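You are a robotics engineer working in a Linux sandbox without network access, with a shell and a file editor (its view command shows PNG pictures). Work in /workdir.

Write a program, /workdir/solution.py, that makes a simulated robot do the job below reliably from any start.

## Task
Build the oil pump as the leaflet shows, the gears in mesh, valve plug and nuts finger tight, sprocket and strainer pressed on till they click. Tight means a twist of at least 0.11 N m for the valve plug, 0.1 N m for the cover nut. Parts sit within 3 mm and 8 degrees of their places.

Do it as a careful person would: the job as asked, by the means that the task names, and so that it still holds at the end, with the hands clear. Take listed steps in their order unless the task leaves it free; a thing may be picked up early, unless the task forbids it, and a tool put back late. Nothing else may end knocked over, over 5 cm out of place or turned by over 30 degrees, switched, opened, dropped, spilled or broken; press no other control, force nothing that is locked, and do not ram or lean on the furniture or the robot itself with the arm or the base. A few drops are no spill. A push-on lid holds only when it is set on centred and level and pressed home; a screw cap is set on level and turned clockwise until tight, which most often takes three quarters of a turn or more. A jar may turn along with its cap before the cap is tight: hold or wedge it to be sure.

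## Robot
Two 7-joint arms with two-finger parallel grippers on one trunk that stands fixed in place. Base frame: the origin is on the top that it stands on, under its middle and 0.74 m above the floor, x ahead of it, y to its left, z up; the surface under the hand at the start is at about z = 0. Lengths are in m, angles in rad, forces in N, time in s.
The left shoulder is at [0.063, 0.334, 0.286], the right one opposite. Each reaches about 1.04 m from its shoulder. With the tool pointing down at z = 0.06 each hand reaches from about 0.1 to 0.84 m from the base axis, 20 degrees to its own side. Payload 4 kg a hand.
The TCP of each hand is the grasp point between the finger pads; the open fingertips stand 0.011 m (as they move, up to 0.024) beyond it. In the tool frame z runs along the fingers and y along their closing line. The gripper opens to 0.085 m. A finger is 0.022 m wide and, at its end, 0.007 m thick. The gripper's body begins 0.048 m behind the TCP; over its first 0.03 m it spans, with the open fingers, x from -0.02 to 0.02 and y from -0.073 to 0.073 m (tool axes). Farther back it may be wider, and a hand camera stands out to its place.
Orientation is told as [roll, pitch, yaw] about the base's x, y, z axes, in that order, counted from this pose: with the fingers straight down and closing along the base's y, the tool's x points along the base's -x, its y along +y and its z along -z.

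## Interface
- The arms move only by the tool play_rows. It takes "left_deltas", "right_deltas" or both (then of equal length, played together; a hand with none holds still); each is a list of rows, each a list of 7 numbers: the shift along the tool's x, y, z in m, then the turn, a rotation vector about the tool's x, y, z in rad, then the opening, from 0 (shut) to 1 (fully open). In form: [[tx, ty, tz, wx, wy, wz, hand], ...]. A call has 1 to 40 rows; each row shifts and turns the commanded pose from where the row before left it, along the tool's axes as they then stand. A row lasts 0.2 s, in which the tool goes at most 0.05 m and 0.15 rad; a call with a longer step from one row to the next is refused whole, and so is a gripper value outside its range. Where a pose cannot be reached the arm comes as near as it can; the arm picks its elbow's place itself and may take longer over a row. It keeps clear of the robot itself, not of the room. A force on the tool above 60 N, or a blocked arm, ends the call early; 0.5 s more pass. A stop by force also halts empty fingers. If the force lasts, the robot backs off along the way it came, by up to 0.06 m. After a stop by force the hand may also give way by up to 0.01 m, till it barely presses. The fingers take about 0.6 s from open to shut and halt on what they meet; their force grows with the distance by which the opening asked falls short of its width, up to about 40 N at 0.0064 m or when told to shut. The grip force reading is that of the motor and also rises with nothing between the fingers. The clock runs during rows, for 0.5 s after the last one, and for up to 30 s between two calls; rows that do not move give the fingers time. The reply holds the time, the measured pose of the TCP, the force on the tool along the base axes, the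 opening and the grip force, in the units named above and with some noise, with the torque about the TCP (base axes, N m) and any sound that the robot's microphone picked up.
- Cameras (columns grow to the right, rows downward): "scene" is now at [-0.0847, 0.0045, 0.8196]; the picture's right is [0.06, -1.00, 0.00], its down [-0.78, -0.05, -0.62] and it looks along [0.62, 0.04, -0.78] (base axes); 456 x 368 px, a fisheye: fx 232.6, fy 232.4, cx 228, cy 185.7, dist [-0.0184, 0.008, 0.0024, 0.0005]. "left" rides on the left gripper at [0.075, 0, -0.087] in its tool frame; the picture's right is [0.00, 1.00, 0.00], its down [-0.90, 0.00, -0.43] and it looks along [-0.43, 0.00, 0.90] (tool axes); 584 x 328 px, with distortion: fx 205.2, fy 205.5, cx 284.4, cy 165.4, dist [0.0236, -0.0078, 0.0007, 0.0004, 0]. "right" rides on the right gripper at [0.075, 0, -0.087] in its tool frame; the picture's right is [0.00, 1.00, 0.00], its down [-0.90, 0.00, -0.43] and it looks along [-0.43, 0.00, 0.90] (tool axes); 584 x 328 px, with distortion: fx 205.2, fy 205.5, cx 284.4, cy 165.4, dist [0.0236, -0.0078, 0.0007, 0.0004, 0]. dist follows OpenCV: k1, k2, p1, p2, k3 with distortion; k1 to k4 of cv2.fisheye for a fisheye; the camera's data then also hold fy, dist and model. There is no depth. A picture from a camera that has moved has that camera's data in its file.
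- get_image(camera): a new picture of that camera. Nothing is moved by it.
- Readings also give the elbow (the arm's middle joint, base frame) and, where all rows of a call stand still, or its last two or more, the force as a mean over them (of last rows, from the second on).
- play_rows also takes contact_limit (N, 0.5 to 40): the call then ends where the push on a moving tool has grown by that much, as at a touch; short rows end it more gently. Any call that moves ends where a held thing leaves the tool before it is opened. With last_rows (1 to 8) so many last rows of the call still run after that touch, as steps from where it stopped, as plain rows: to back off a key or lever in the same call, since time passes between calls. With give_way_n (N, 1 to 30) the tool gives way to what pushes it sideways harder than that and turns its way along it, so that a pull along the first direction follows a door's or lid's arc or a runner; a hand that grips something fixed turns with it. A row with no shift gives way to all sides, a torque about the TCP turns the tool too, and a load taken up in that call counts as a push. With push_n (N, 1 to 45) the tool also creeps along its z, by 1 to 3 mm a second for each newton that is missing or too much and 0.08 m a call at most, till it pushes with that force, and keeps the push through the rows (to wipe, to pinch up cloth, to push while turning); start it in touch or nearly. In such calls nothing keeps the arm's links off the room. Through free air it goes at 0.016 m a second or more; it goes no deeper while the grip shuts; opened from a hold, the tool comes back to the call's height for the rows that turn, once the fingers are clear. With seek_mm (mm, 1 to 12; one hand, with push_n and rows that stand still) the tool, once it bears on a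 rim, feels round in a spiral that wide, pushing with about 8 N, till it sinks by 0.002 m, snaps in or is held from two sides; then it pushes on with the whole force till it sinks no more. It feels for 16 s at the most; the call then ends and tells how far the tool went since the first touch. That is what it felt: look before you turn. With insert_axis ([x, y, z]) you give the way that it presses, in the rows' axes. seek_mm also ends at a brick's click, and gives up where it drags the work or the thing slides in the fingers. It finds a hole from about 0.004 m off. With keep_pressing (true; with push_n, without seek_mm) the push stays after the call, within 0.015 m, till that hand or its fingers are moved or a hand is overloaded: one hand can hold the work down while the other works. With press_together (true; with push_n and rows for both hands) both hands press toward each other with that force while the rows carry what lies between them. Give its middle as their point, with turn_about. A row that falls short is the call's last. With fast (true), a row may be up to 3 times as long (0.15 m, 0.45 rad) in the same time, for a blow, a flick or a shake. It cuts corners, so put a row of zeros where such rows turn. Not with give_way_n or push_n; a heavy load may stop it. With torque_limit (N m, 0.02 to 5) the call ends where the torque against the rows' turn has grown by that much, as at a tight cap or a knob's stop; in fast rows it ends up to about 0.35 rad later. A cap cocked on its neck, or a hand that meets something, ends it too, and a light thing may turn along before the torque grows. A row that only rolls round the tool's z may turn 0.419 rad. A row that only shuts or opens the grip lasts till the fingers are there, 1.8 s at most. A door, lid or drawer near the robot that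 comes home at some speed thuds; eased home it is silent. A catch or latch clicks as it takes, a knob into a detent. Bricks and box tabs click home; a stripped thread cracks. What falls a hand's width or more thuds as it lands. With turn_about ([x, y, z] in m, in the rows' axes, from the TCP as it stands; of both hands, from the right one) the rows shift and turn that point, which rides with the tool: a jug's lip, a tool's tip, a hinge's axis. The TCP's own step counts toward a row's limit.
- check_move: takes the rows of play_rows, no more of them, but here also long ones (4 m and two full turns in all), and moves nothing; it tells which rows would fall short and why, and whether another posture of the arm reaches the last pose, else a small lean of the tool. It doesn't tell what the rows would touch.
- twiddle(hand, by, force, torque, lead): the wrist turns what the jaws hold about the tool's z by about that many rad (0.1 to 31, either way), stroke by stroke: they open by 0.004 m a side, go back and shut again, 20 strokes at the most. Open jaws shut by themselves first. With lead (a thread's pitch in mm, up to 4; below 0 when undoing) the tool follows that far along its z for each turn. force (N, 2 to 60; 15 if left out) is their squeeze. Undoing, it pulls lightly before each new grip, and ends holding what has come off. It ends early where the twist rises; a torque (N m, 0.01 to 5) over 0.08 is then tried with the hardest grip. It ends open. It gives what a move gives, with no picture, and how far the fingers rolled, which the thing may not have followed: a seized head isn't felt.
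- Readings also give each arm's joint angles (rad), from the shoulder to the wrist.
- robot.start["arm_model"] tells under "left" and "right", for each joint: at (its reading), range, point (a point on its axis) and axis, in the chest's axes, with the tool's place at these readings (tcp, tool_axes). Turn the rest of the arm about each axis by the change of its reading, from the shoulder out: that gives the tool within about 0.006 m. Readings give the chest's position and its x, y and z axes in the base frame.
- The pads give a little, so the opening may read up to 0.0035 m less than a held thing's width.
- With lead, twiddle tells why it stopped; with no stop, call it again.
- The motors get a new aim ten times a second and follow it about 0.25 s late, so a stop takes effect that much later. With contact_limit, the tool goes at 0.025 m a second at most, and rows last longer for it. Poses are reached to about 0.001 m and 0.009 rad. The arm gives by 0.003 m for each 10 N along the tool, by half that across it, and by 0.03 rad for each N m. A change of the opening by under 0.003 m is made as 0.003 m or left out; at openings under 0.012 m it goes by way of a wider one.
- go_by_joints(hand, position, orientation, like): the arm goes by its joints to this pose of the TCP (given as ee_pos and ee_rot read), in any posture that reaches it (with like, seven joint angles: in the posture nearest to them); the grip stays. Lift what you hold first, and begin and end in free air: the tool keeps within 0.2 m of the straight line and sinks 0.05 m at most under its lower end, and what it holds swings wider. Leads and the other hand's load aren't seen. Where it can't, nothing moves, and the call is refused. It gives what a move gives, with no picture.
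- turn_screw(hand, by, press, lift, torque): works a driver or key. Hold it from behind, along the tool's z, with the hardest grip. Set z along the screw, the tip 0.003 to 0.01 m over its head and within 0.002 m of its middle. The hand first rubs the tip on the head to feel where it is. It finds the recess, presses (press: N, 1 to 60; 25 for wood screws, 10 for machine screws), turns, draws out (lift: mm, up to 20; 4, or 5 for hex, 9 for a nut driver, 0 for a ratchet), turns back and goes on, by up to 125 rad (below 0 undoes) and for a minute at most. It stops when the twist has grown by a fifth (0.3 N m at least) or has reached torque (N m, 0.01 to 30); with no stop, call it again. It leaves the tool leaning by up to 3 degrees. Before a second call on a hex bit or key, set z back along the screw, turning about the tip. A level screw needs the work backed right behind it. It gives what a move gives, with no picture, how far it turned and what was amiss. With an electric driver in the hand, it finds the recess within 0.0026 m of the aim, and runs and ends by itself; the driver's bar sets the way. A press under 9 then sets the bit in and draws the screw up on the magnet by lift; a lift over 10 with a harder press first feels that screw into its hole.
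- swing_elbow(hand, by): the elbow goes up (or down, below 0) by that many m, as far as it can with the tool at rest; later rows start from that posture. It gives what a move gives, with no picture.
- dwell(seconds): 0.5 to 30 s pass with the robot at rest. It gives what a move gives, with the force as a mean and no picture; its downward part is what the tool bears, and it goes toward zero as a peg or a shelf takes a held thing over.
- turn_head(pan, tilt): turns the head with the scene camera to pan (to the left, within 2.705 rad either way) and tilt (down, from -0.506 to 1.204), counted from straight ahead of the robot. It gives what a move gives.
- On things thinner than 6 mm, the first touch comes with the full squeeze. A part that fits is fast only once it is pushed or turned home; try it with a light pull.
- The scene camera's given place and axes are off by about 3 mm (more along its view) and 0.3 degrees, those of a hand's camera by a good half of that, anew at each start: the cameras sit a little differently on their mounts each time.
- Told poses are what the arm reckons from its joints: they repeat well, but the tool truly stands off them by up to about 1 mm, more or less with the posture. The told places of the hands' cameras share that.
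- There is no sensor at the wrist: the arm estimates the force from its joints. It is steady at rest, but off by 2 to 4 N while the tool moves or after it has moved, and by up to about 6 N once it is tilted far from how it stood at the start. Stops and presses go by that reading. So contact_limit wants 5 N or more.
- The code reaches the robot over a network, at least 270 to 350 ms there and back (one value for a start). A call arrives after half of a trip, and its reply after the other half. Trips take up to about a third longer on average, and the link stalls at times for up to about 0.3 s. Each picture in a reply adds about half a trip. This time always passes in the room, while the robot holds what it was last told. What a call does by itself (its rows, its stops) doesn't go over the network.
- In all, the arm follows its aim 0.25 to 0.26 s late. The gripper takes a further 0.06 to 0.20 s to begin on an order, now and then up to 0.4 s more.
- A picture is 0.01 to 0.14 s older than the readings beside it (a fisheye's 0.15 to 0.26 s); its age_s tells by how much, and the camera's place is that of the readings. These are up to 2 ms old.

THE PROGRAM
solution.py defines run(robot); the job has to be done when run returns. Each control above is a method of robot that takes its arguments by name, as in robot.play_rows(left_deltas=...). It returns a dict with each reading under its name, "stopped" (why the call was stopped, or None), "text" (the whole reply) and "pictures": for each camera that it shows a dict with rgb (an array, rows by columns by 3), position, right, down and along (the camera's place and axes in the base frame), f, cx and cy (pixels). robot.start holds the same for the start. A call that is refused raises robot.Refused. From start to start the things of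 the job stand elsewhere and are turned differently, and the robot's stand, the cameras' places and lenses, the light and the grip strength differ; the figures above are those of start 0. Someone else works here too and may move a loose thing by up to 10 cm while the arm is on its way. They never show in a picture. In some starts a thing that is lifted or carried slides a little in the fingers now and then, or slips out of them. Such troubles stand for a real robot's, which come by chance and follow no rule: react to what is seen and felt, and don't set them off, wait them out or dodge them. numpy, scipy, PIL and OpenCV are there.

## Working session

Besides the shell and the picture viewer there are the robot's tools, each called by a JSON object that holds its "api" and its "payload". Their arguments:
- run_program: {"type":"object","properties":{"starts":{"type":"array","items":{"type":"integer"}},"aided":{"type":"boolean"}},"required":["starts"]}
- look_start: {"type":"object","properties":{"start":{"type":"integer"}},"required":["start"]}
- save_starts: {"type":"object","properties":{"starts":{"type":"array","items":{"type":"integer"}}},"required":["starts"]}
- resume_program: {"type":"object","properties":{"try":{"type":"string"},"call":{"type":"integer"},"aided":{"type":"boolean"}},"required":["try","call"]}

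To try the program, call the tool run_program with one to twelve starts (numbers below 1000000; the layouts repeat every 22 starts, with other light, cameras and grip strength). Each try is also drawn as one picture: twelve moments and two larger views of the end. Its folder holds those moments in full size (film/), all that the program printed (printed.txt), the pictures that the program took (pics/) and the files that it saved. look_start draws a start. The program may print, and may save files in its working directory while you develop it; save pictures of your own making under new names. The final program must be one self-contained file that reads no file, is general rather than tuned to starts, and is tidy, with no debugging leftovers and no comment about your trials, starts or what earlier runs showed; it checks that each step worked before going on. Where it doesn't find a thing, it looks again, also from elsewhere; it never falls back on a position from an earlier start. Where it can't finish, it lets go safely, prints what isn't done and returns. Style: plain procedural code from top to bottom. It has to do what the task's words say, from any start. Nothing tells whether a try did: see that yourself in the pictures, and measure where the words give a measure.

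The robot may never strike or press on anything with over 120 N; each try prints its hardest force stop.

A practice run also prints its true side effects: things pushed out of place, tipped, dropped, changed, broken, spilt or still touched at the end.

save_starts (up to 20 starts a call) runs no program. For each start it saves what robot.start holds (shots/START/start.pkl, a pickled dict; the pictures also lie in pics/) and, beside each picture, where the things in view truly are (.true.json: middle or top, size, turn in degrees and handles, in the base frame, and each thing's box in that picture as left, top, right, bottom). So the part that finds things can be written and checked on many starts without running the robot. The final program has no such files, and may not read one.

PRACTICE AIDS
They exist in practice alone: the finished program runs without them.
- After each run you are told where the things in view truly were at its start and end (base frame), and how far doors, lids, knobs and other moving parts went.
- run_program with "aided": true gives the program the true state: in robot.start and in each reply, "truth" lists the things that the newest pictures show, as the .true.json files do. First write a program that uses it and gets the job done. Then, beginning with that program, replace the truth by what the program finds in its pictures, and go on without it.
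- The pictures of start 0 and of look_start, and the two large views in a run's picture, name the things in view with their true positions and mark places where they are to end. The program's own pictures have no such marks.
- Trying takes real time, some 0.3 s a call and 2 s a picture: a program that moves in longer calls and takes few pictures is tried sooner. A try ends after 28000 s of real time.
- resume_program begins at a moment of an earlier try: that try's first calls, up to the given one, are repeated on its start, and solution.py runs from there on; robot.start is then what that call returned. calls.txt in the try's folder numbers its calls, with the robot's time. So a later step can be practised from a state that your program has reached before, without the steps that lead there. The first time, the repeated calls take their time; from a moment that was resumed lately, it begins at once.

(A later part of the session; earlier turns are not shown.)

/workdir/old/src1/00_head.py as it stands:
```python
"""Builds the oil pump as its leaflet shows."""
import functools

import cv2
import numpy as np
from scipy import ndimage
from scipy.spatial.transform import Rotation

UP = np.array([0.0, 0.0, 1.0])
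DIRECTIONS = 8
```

```bash
cd /workdir && grep -v "inhand 6\|KEPT\|lifted\|  down" runs/016_start5/log.txt
```

```text
nut right cost 2.86 gap 0.020
  refit [0.65] [-0.2 -0.5  0. ] tilt 0.000
  shut      t405 r [361.4, -277.8, 28.6] F [2.2, 0.8, 0.8] Tz 0.14 gap 0.0129  
  pump [0.41] [ 0.31 -0.6   0.  ] 0.001
  inhand 3 [0.25] mid [-0.17 -0.29 23.6 ] was [ 0.35  0.15 23.6 ] [-0.     0.    -0.024]
[-0.3, -0.7, 11.3]
  insert    t416 r [316.2, -200.6, 97.7] F [-0.9, -0.7, 0.6] Tz 0.09 gap 0.0129 stopped in row 1 (right hand): the force on the tool changed by as much as  
[-0.0, -0.5, 5.8]
  push      t418 r [316.3, -200.6, 97.7] F [-1.9, -0.6, 5.5] Tz 0.15 gap 0.0129  
[0.0, -0.4, 5.8]
  twiddle   t481 r [315.8, -201.2, 94.4] F [-1.7, 0.4, 0.2] Tz 0.14 gap 0.0201  fingers rolled: 16.93 strokes: 6
[-0.9, -0.1, 2.5]
  twiddle   t551 r [316.5, -201.1, 90.4] F [-0.2, 0.8, -0.9] Tz 0.25 gap 0.0201  fingers rolled: 15.708 strokes: 6
[-1.2, -0.9, -1.5]
  twiddle   t574 r [316.4, -200.2, 90.4] F [0.6, 0.2, 0.5] Tz 0.05 gap 0.0201 the twist at the wrist rose to the torque asked for fingers rolled: 1.239 strokes: 3 stopped: 
[-0.0, -1.5, -1.5]
  truth [([0.285, -0.322, 0.005], 84.0, 0), ([0.533, -0.343, 0.005], 131.0, 0), ([0.316, -0.2, 0.068], 70.0, 0)] goal [ 0.3156 -0.2004  0.0683]
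nut left cost 1.32 gap 0.027
  refit [0.57] [-0.   0.6  0. ] tilt 0.000
  shut      t606 l [285.1, -321.3, 28.1] F [0.8, -1.1, 1.9] Tz -0.03 gap 0.0132  
  pump [0.45] [ 0.44  1.21 -0.  ] 0.0015
  inhand 3 [0.25] mid [ 0.12 -0.03 23.1 ] was [ 0.59  0.9  23.1 ] [ 0.005 -0.     0.432]
[-0.1, 0.5, 10.5]
  insert    t622 l [257.4, -124.0, 97.3] F [0.7, -3.0, 0.6] Tz 0.04 gap 0.0132 stopped in row 1 (left hand): the force on the tool changed by as much as w 
[-1.1, 0.9, 5.9]
  push      t624 l [257.4, -124.0, 97.3] F [0.0, -1.2, 6.2] Tz 0.05 gap 0.0132  
[-1.1, 1.0, 5.9]
  twiddle   t687 l [258.6, -123.8, 93.6] F [0.1, -0.3, 0.1] Tz -0.11 gap 0.0201  fingers rolled: 17.802 strokes: 6
[-0.9, 0.0, 2.2]
  twiddle   t757 l [258.2, -124.1, 90.3] F [-0.6, -0.9, -0.9] Tz -0.01 gap 0.0201  fingers rolled: 15.533 strokes: 6
[-0.8, 0.2, -1.1]
  twiddle   t780 l [258.1, -123.8, 90.4] F [0.1, -1.2, 1.4] Tz 0.07 gap 0.0201 the twist at the wrist rose to the torque asked for fingers rolled: 0.733 strokes: 2 stopped: 
[-1.1, 0.2, -1.0]
  truth [([0.258, -0.124, 0.068], 48.0, 0), ([0.533, -0.343, 0.005], 131.0, 0), ([0.316, -0.2, 0.068], 70.0, 0)] goal [ 0.2576 -0.1227  0.0683]
sprocket right cost 1.12 gap 0.036
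  refit [0.53] [0.4 0.4 0.4] tilt 0.273
  shut      t810 r [322.2, -530.3, 36.3] F [-1.9, 0.8, 2.8] Tz 0.1 gap 0.0238  
  pump [0.46] [-0.11 -0.25 -0.  ] -0.0019
  inhand 3 [0.3] mid [ 0.26 -0.99 24.17] was [ 0.37  0.26 24.17] [-0.    -0.    -0.034]
[-0.1, -0.0, 17.4]
  insert    t824 r [287.0, -147.3, 112.3] F [1.0, -0.3, 1.4] Tz 0.17 gap 0.0238 stopped in row 1 (right hand): the force on the tool changed by as much as  
[0.6, -0.0, 2.6]
  push10    t826 r [287.2, -147.0, 112.1] F [1.2, -1.5, 8.6] Tz 0.21 gap 0.0238  
[0.9, -0.1, 2.4]
  push20    t829 r [287.4, -146.9, 111.1] F [-2.9, -0.2, 20.5] Tz 0.27 gap 0.0238  
[1.3, -0.2, 1.4]
  push30    t831 r [287.7, -146.8, 109.7] F [-3.4, -1.3, 29.5] Tz 0.27 gap 0.0238  
[1.6, -0.3, 0.0]
  push42    t834 r [287.4, -146.8, 105.5] F [-7.4, -3.0, 42.2] Tz 0.19 gap 0.0238  heard: snap
[1.4, -0.1, -4.2]
  truth [([0.287, -0.146, 0.084], -23.0, 0)] goal [ 0.2862 -0.1466  0.0855]
strainer right cost 2.41 gap 0.062
  refit [0.56] [ 1.2 -0.4 -1. ] tilt 1.246
  shut      t868 r [171.1, -78.5, 38.5] F [-1.4, 2.1, 0.8] Tz 0.21 gap 0.0472  
  pump [0.41] [-0.67  0.53 -0.  ] 0.0007
  inhand 3 [0.33] mid [13.35 -1.31 38.63] was [14.03  0.55 38.17] [ 0.025 -0.     0.037]
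[0.3, -0.3, 14.9]
  insert    t885 r [281.7, -59.3, 98.9] F [-0.5, -0.4, 5.3] Tz 0.09 gap 0.0472  
[0.1, -0.1, 0.9]
[ 0.5638 -0.0008  0.8259]
  push10    t888 r [281.7, -59.3, 98.7] F [-1.5, -0.8, 8.6] Tz 0.11 gap 0.0472  
[0.1, -0.1, 0.7]
  push20    t890 r [281.7, -59.1, 98.3] F [-2.5, -1.8, 18.7] Tz 0.1 gap 0.0472  
[0.3, -0.0, 0.3]
  push30    t893 r [282.1, -59.8, 97.2] F [-4.1, -5.8, 28.9] Tz 0.23 gap 0.0472  heard: snap
[1.3, -0.6, -0.7]
  push42    t895 r [282.1, -59.7, 97.0] F [-5.8, -7.2, 43.4] Tz 0.24 gap 0.0472  
[1.7, -0.8, -0.8]
  truth [([0.287, -0.07, 0.057], 44.0, 0)] goal [ 0.2855 -0.0693  0.0586]
```

View /workdir/runs/016_start5/shots.png

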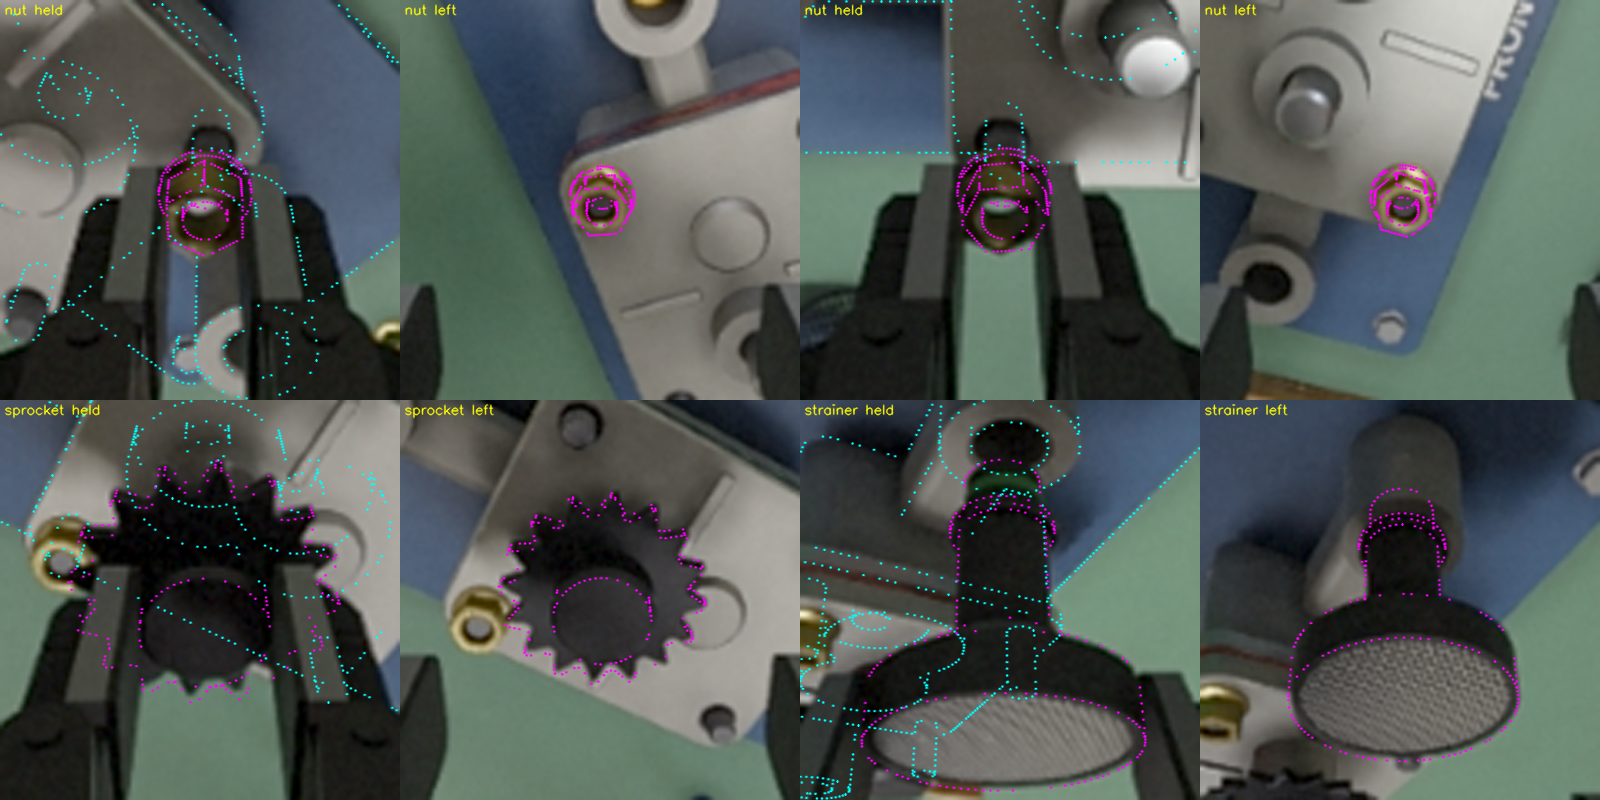

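```bash
cd /workdir && ls && ls src dev runs && wc -l src/*.py dev/*.py
```

```text
dev
old
pics
runs
shots
solution.py
src
start0
dev:
base.py
cam.py
cams.pkl
crops.py
dims.py
dims2.py
draw.py
exp1.py
exp2.py
exp3.py
exp4.py
harness.py
leaf_005.png
leaf_007.png
leaf_010.png
leaf_012.png
leaf_014.png
leaf_017.png
leaf_021.png
leaf_023.png
leaf_025.png
leaf_028.png
leaf_030.png
lib.py
mk.sh
mkseed.py
p1.py
scenes0.png
scenes1.png
seed_0.pkl
seed_1.pkl
seed_14.pkl
seed_15.pkl
seed_2.pkl
seed_20.pkl
seed_5.pkl
seed_6.pkl
seed_7.pkl
seed_8.pkl
seed_9.pkl
t1.py
t2.py
t3.py
t4.py
t5.py
truth.py
v.png
v2.png

runs:
003_start8
004_start0
005_start0
006_start0
007_start0
008_start2
008_start8
009_start15
010_start15
011_start0
011_start1
011_start14
011_start2
011_start20
011_start5
011_start6
011_start7
011_start8
011_start9
012_start0
013_start5
014_start5
015_start5
016_start5

src:
00_head.py
10_shapes.py
20_models.py
25_arm.py
30_vision.py
40_motion.py
50_grasp.py
   66 src/00_head.py
   68 src/10_shapes.py
  106 src/20_models.py
   56 src/25_arm.py
  154 src/30_vision.py
  166 src/40_motion.py
  146 src/50_grasp.py
  102 dev/base.py
   17 dev/cam.py
   12 dev/crops.py
   72 dev/dims.py
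   35 dev/dims2.py
   26 dev/draw.py
   34 dev/exp1.py
   11 dev/exp2.py
   31 dev/exp3.py
   15 dev/exp4.py
   89 dev/harness.py
   16 dev/lib.py
   17 dev/mkseed.py
   21 dev/p1.py
   10 dev/t1.py
   10 dev/t2.py
   16 dev/t3.py
    4 dev/t4.py
   15 dev/t5.py
   15 dev/truth.py
 1330 total
```

```bash
cd /workdir && cat src/00_head.py src/10_shapes.py src/20_models.py src/25_arm.py
```

```text
"""Builds the oil pump as its leaflet shows.

Every thing on the bench has a simple solid model that is fitted to the edges and colours in the hand cameras'
pictures. Poses are 4 x 4 matrices in the base frame, lengths are in m unless a table says mm.
"""
import functools

import cv2
import numpy as np
from scipy import ndimage
from scipy.spatial import cKDTree
from scipy.spatial.transform import Rotation

HANDS = ('left', 'right')
UP = np.array([0.0, 0.0, 1.0])
bot = {}
bench = {}
things = []


# ---------------------------------------------------------------- poses

def unit(v):
    return v / np.maximum(np.linalg.norm(v, axis=-1, keepdims=True), 1e-12)


def turned(vector):
    vector = np.asarray(vector, float)
    pose = np.tile(np.eye(4), vector.shape[:-1] + (1, 1))
    pose[..., :3, :3] = Rotation.from_rotvec(vector.reshape(-1, 3)).as_matrix().reshape(vector.shape + (3,))
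    return pose


def about_y(angle):
    return turned(np.multiply.outer(angle, [0, 1, 0]))


def about_z(angle):
    return turned(np.multiply.outer(angle, UP))


def shift(vector):
    vector = np.asarray(vector, float)
    pose = np.tile(np.eye(4), vector.shape[:-1] + (1, 1))
    pose[..., :3, 3] = vector
    return pose


def inverse(pose):
    return np.linalg.inv(pose)


def carry(pose, points):
    return points @ pose[..., :3, :3].swapaxes(-1, -2) + pose[..., None, :3, 3]


def spot(pose, point):
    return pose[..., :3, :3] @ np.asarray(point, float) + pose[..., :3, 3]


def turn_of(pose):
    return Rotation.from_matrix(pose[..., :3, :3]).as_rotvec()


def tilt_of(pose):
    return np.arccos(np.clip(pose[..., 2, 2], -1, 1))


# ---------------------------------------------------------------- shapes of the things (mm)

def circle(diameter, x=0.0, y=0.0, corners=48):
    a = np.arange(corners) * 2 * np.pi / corners
    return np.stack([x + diameter / 2 * np.cos(a), y + diameter / 2 * np.sin(a)], 1)


def hexagon(across_flats, x=0.0, y=0.0):
    return circle(across_flats / np.cos(np.pi / 6), x, y, 6)


def slab(length, width, corner=0.1, x=0.0, y=0.0):
    a = np.linspace(0, np.pi / 2, 7 if corner > 1 else 2)
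    arcs = []
    for k, (sx, sy) in enumerate(((1, 1), (-1, 1), (-1, -1), (1, -1))):
        arcs.append(np.stack([x + sx * (length / 2 - corner) + corner * np.cos(a + k * np.pi / 2),
                              y + sy * (width / 2 - corner) + corner * np.sin(a + k * np.pi / 2)], 1))
    return np.concatenate(arcs)


def toothed(teeth, flank):
    """Outline of a wheel; flank lists (radius, half thickness) from a tooth's root to its tip."""
    r, half = np.array(flank, float).T
    r, a = np.r_[r, r[::-1]], np.r_[-np.arcsin(half / r), np.arcsin(half / r)[::-1]]
    a = (a + np.arange(teeth)[:, None] * 2 * np.pi / teeth).ravel()
    return np.tile(r, teeth)[:, None] * np.stack([np.cos(a), np.sin(a)], 1)


def solid(outline, low, high, colour, foot=1.0):
    """An outline drawn up from low to high, scaled by foot at its low end; colour None cuts a hole."""
    return dict(outline=outline, low=low, high=high, colour=colour, foot=foot)


STUDS = [(sx * 38.0, sy * 29.0) for sx in (-1, 1) for sy in (-1, 1)]
AXLE = 15.5
INLET, VALVE = -92.0, 82.0
GEAR = toothed(9, [(11.2, 2.3), (14.2, 2.45), (16.5, 1.7), (18.4, 0.6)])
SHAPES = {
    'pump': (1, [solid(slab(250, 124, 8, -4), 0, 10, 'plate'), solid(slab(91, 73, 7), 10, 48, 'steel'),
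                 solid(slab(97.5, 79.5, 9), 48, 52.5, 'steel'), solid(slab(160, 20, 0.1, -5), 10, 31, 'steel'),
                 solid(circle(30, INLET), 10, 41, 'steel'), solid(circle(28, VALVE), 10, 67, 'steel')]
             + [solid(circle(7.6, *s), 52.5, 70.5, 'steel') for s in STUDS]
             + [solid(hexagon(10, sx * 111 - 4, sy * 48), 10, 16, 'steel') for sx in (-1, 1) for sy in (-1, 1)]
             + [solid(circle(39.6, s * AXLE), 28.5, 52.5, None) for s in (-1, 1)]
             + [solid(circle(12.2, s * AXLE), 14, 28.5, None) for s in (-1, 1)]
             + [solid(circle(16.4, INLET), 20, 41, None), solid(circle(15, VALVE), 14, 67, None)]),
    'spindle': (48, [solid(circle(11.8), 0.5, 44.3, 'mirror')]),
    'idler gear': (9, [solid(GEAR, 0, 24, 'mirror'), solid(circle(12.6), 0, 24, None)]),
    'drive gear': (9, [solid(circle(11.8), 0, 11.5, 'mirror'), solid(GEAR, 11.5, 35.5, 'mirror'), solid(circle(11.8), 35.5, 73.5, 'mirror')]),
    'piston': (48, [solid(circle(13.8), 1, 19.5, 'brass'), solid(circle(6.5), 19.5, 24, 'brass')]),
    'spring': (48, [solid(circle(12.4), 0.5, 23.5, 'blue'), solid(circle(8.6), 0.5, 23.5, None)]),
    'plug': (6, [solid(circle(13.8), 0.5, 8.5, 'brass'), solid(circle(22.5), 8.5, 10, 'brass'), solid(hexagon(18.5), 10, 21.3, 'brass')]),
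    'gasket': (2, [solid(slab(98, 80, 9), 0, 2, 'red')] + [solid(circle(8.6, *s), 0, 2, None) for s in STUDS]
               + [solid(circle(40.4, s * AXLE), 0, 2, None) for s in (-1, 1)]),
    'cover': (1, [solid(slab(97.5, 79.5, 9), 0, 9.5, 'steel'), solid(circle(26, -AXLE), 9.5, 21.5, 'steel'),
                  solid(circle(18, AXLE), 9.5, 13.5, 'steel'), solid(circle(12.7, -AXLE), 0, 21.5, None)]
              + [solid(circle(9.5, *s), 0, 9.5, None) for s in STUDS]),
    'nut': (6, [solid(circle(17), 0, 2, 'brass'), solid(hexagon(13), 2, 10, 'brass'), solid(circle(7.8), 0, 10, None)]),
    'sprocket': (16, [solid(toothed(16, [(20.5, 3.2), (24.8, 0.5)]), 2.5, 7, 'black'), solid(circle(22), 0, 19, 'black')]),
    'strainer': (48, [solid(circle(15.8), 0, 11.3, 'black'), solid(circle(21), 11.3, 13, 'black'), solid(circle(17.4), 13, 37, 'black'),
                      solid(circle(47.8), 37, 47.5, 'black', 0.38), solid(circle(47.8), 47.5, 57.8, 'black')]),
    'gear block': (2, [solid(slab(210, 64, 3), 0, 16, 'wood')]),
    'valve block': (2, [solid(slab(210, 76, 3), 0, 12, 'wood')]),
    'leaflet': (2, [solid(slab(297, 420), 0, 2, 'paper')]),
    'rest': (2, [solid(slab(66, 92), 0, 5.5, 'wood')] + [solid(slab(10, 92, 0.1, s * 26), 5.5, 16.3, 'wood') for s in (-1, 1)]),
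}


def filled(model, grid, points):
    cell = ((points - model['corner']) / model['cell']).astype(np.int32)
    return grid[tuple(np.clip(cell[..., i], 0, grid.shape[i] - 1) for i in range(3))]


def solid_edges(piece, spacing):
    """Samples along a solid's rims and upright edges, with the normals of the two faces that meet there."""
    top = np.c_[piece['outline'], np.full(len(piece['outline']), piece['high'])] / 1000
    low = np.c_[piece['outline'] * piece['foot'], np.full(len(top), piece['low'])] / 1000
    ahead = np.roll(top, -1, 0) - top
    side = unit(np.cross(ahead, top - low)) * (1 if piece['colour'] else -1)
    length = np.linalg.norm(ahead, axis=1)
    run = np.r_[0, np.cumsum(length)]
    s = np.arange(spacing / 2, run[-1], spacing)
    i = np.searchsorted(run, s) - 1
    share = ((s - run[i]) / length[i])[:, None]
    rows = []
    for rim, cap in ((low, -UP), (top, UP)):
        points = rim[i] + share * (np.roll(rim, -1, 0) - rim)[i]
        rows.append(np.stack([points, unit(ahead)[i], side[i], np.tile(cap, (len(i), 1))], 1))
    height = (piece['high'] - piece['low']) / 1000
    for z in np.arange(spacing / 2, height, spacing) / height:
        rows.append(np.stack([low + z * (top - low), unit(top - low), side, np.roll(side, 1, 0)], 1))
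    return np.concatenate(rows)


@functools.cache
def model_of(kind):
    """Voxels, surface points and edge samples of a kind of thing, in its own frame (m)."""
    fold, pieces = SHAPES[kind]
    reach = np.concatenate([p['outline'] for p in pieces])
    low = np.r_[reach.min(0), min(p['low'] for p in pieces)] / 1000
    high = np.r_[reach.max(0), max(p['high'] for p in pieces)] / 1000
    size = np.linalg.norm(high - low)
    cell = 0.0005 if size < 0.14 else 0.001
    corner = low - 3 * cell
    grid = np.zeros(np.round((high - corner) / cell).astype(int)[[2, 0, 1]] + 3, np.uint8)
    for piece in pieces:
        z0, z1 = (round((piece[end] / 1000 - corner[2]) / cell) for end in ('low', 'high'))
        for z in range(z0, z1):
            scale = 1 + (piece['foot'] - 1) * (z1 - z - 0.5) / (z1 - z0)
            outline = ((piece['outline'] * scale / 1000 - corner[:2]) / cell - 0.5)[:, ::-1]
            cv2.fillPoly(grid[z], [np.round(outline * 16).astype(np.int32)], int(piece['colour'] is not None), shift=4)
    body = grid.transpose(1, 2, 0) > 0
    core = ndimage.binary_erosion(body)
    model = dict(kind=kind, fold=fold, corner=corner, cell=cell, size=size, middle=(low + high) / 2, height=high[2],
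                 core=core, body=body, outlines={})
    edges = [solid_edges(p, np.clip(size / 60, 0.0007, 0.002)) for p in pieces]
    owner = np.concatenate([np.full(len(e), k) for k, e in enumerate(edges)])
    edges = np.concatenate(edges)
    point, tangent, first, second = edges.transpose(1, 0, 2)
    blunt = (first * second).sum(1) > 0.9
    wings = [np.where(blunt[:, None], first, np.cross(tangent, first)), np.cross(tangent, second)]
    quarters = np.stack([a * wings[0] + b * wings[1] for a in (-1, 1) for b in (-1, 1)], 1)
    inside = filled(model, body, point[:, None] + 1.6 * cell * quarters)
    count = inside.sum(1)
    outward = (quarters * np.where(inside, -1, 1)[..., None]).sum(1)
    for normal in (first, second):
        normal *= np.sign((normal * outward).sum(1))[:, None]
    real = np.where(blunt, count == 2, count % 2 == 1)
    model['edges'], model['owner'], model['hollow'] = edges[real], owner[real], count[real] == 3
    skin = (np.argwhere(body & ~core) + 0.5) * cell + corner
    for name, spacing in (('skin', 2 * cell), ('hull', 0.003)):
        model[name] = skin[np.unique(np.floor((skin - corner) / spacing) @ [1, 1e3, 1e6], return_index=True)[1]]
    return model


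def in_sight(model, points, eye):
    steps = np.arange(3 * model['cell'], min(model['size'], 0.13), 1.7 * model['cell'])
    rays = points[:, None] + unit(eye - points)[:, None] * steps[:, None]
    return ~filled(model, model['core'], rays).any(1)


def visible_edges(model, eye, count):
    """So many edge samples seen from eye: rows of point, tangent, weight and sample number."""
    point, tangent, first, second = model['edges'].transpose(1, 0, 2)
    facing = [((eye - point) * normal).sum(1) > 0 for normal in (first, second)]
    contour = (facing[0] != facing[1]) & ~model['hollow']
    crease = facing[0] & facing[1] & ((first * second).sum(1) < 0.6)
    length = np.linalg.norm(np.cross(tangent, unit(eye - point)), axis=1)
    keep = np.flatnonzero((contour | crease) & (length > 0.15))
    keep = keep[np.random.default_rng(0).permutation(len(keep))[:3 * count]]
    keep = np.resize(np.r_[keep[in_sight(model, point[keep], eye)], keep[:1]], count)
    weight = np.where(contour[keep], 1.0, 0.6) * length[keep]
    return np.c_[point[keep], tangent[keep], weight, keep].astype(np.float32)


def outlines_for(model, eyes, count):
    """Edge samples for many eye positions; those for like directions are worked out once."""
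    pitch = 2 * np.pi / model['fold']
    spin = np.round(np.arctan2(eyes[:, 1], eyes[:, 0]) / pitch) * pitch
    spin = about_z(spin)[:, :3, :3].astype(np.float32)
    offset = np.einsum('hij,hi->hj', spin, eyes) - model['middle']
    fine = 6 if count < 100 else 16
    keys = np.c_[np.round(unit(offset) * fine), np.round(np.log(np.linalg.norm(offset, axis=1)) * fine / 4)].astype(int)
    rows = []
    for key in map(tuple, keys.tolist()):
        if (key, count) not in model['outlines']:
            eye = model['middle'] + unit(np.array(key[:3], float)) * np.exp(key[3] * 4 / fine)
            model['outlines'][key, count] = visible_edges(model, eye, count)
        rows.append(model['outlines'][key, count])
    rows = np.array(rows)
    back = spin.transpose(0, 2, 1)
    return rows[..., :3] @ back, rows[..., 3:6] @ back, rows[..., 6]


# ---------------------------------------------------------------- the arms and grippers

SHOULDERS = {'left': np.array([0.06, 0.33, 0.286]), 'right': np.array([0.06, -0.33, 0.286])}
SIDES = {'left': 1, 'right': -1}
UPPER_ARM, FOREARM, WRIST = 0.4208, 0.3144, 0.3095
FULL_GAP = 0.085
DOWNWARD = about_y(np.pi)
CAMERA = shift([0.075, 0, -0.087]) @ about_y(-0.445) @ about_z(np.pi / 2)


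def fingertip(gap):
    """How far the fingertips stand beyond the TCP at this opening."""
    return np.sqrt(0.0567 ** 2 - (0.0372 - (FULL_GAP - gap) / 2) ** 2) - 0.0318


def gripper_boxes(narrow, wide):
    """Low and high corners of boxes that hold one half of the gripper as it opens from narrow to wide."""
    inner, outer, far, near = narrow / 2, wide / 2, fingertip(narrow), fingertip(wide)
    return np.array([[[-0.011, inner, near - 0.038], [0.011, outer + 0.007, far]],
                     [[-0.009, inner, near - 0.042], [0.009, outer + 0.0135, far - 0.006]],
                     [[-0.014, inner + 0.002, near - 0.056], [0.014, outer + 0.034, far - 0.041]],
                     [[-0.020, inner + 0.002, -0.060], [0.020, outer / 2 + 0.056, far - 0.054]],
                     [[-0.020, -0.010, -0.097], [0.020, outer / 4 + 0.067, -0.048]],
                     [[-0.058, -0.010, -0.180], [0.099, 0.024, -0.083]],
                     [[-0.042, -0.010, -0.360], [0.042, 0.044, -0.083]]])


def box_corners(boxes):
    picks = np.indices((2, 2, 2)).reshape(3, -1).T
    return boxes[:, picks, [0, 1, 2]]


def joints_for(hand, tools):
    """Joint angles, elbow up, for these tool poses, and how far each posture is from its nearest limit (rad)."""
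    side = SIDES[hand]
    wrist = spot(tools, [0, 0, -WRIST]) - SHOULDERS[hand]
    heading, distance = np.arctan2(wrist[..., 1], wrist[..., 0]), np.linalg.norm(wrist, axis=-1)
    bend = np.arccos(np.clip((distance ** 2 - UPPER_ARM ** 2 - FOREARM ** 2) / (2 * UPPER_ARM * FOREARM), -1, 1))
    lean = np.arccos(wrist[..., 2] / distance) - np.arctan2(FOREARM * np.sin(bend), UPPER_ARM + FOREARM * np.cos(bend))
    rest = inverse(about_z(heading) @ about_y(lean + bend)) @ tools @ about_z(np.pi)
    k = np.where(rest[..., 0, 2] >= 0, 1, -1)
    angles = np.stack([-side * heading, lean, 0 * lean, bend, side * np.arctan2(k * rest[..., 1, 2], k * rest[..., 0, 2]),
                       k * tilt_of(rest), side * np.arctan2(k * rest[..., 2, 1], -k * rest[..., 2, 0])], -1)
    spare = np.minimum(np.array([2.9, 2.1, 1, 2.5, 3, 2.0, 3.0]) - np.abs(angles), 1).min(-1)
    return angles, np.minimum(spare, bend - 0.25)


def arm_at(hand, angles):
    """Elbow, wrist and tool pose at these joint angles."""
    side, q = SIDES[hand], np.moveaxis(np.asarray(angles, float), -1, 0)
    elbow = shift(SHOULDERS[hand]) @ about_z(-side * q[0]) @ about_y(q[1]) @ shift(UPPER_ARM * UP)
    wrist = elbow @ about_z(side * q[2]) @ about_y(q[3]) @ shift(FOREARM * UP)
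    tool = wrist @ about_z(side * q[4]) @ about_y(q[5]) @ about_z(side * q[6] + np.pi) @ shift(WRIST * UP)
    return elbow[..., :3, 3], wrist[..., :3, 3], tool
```

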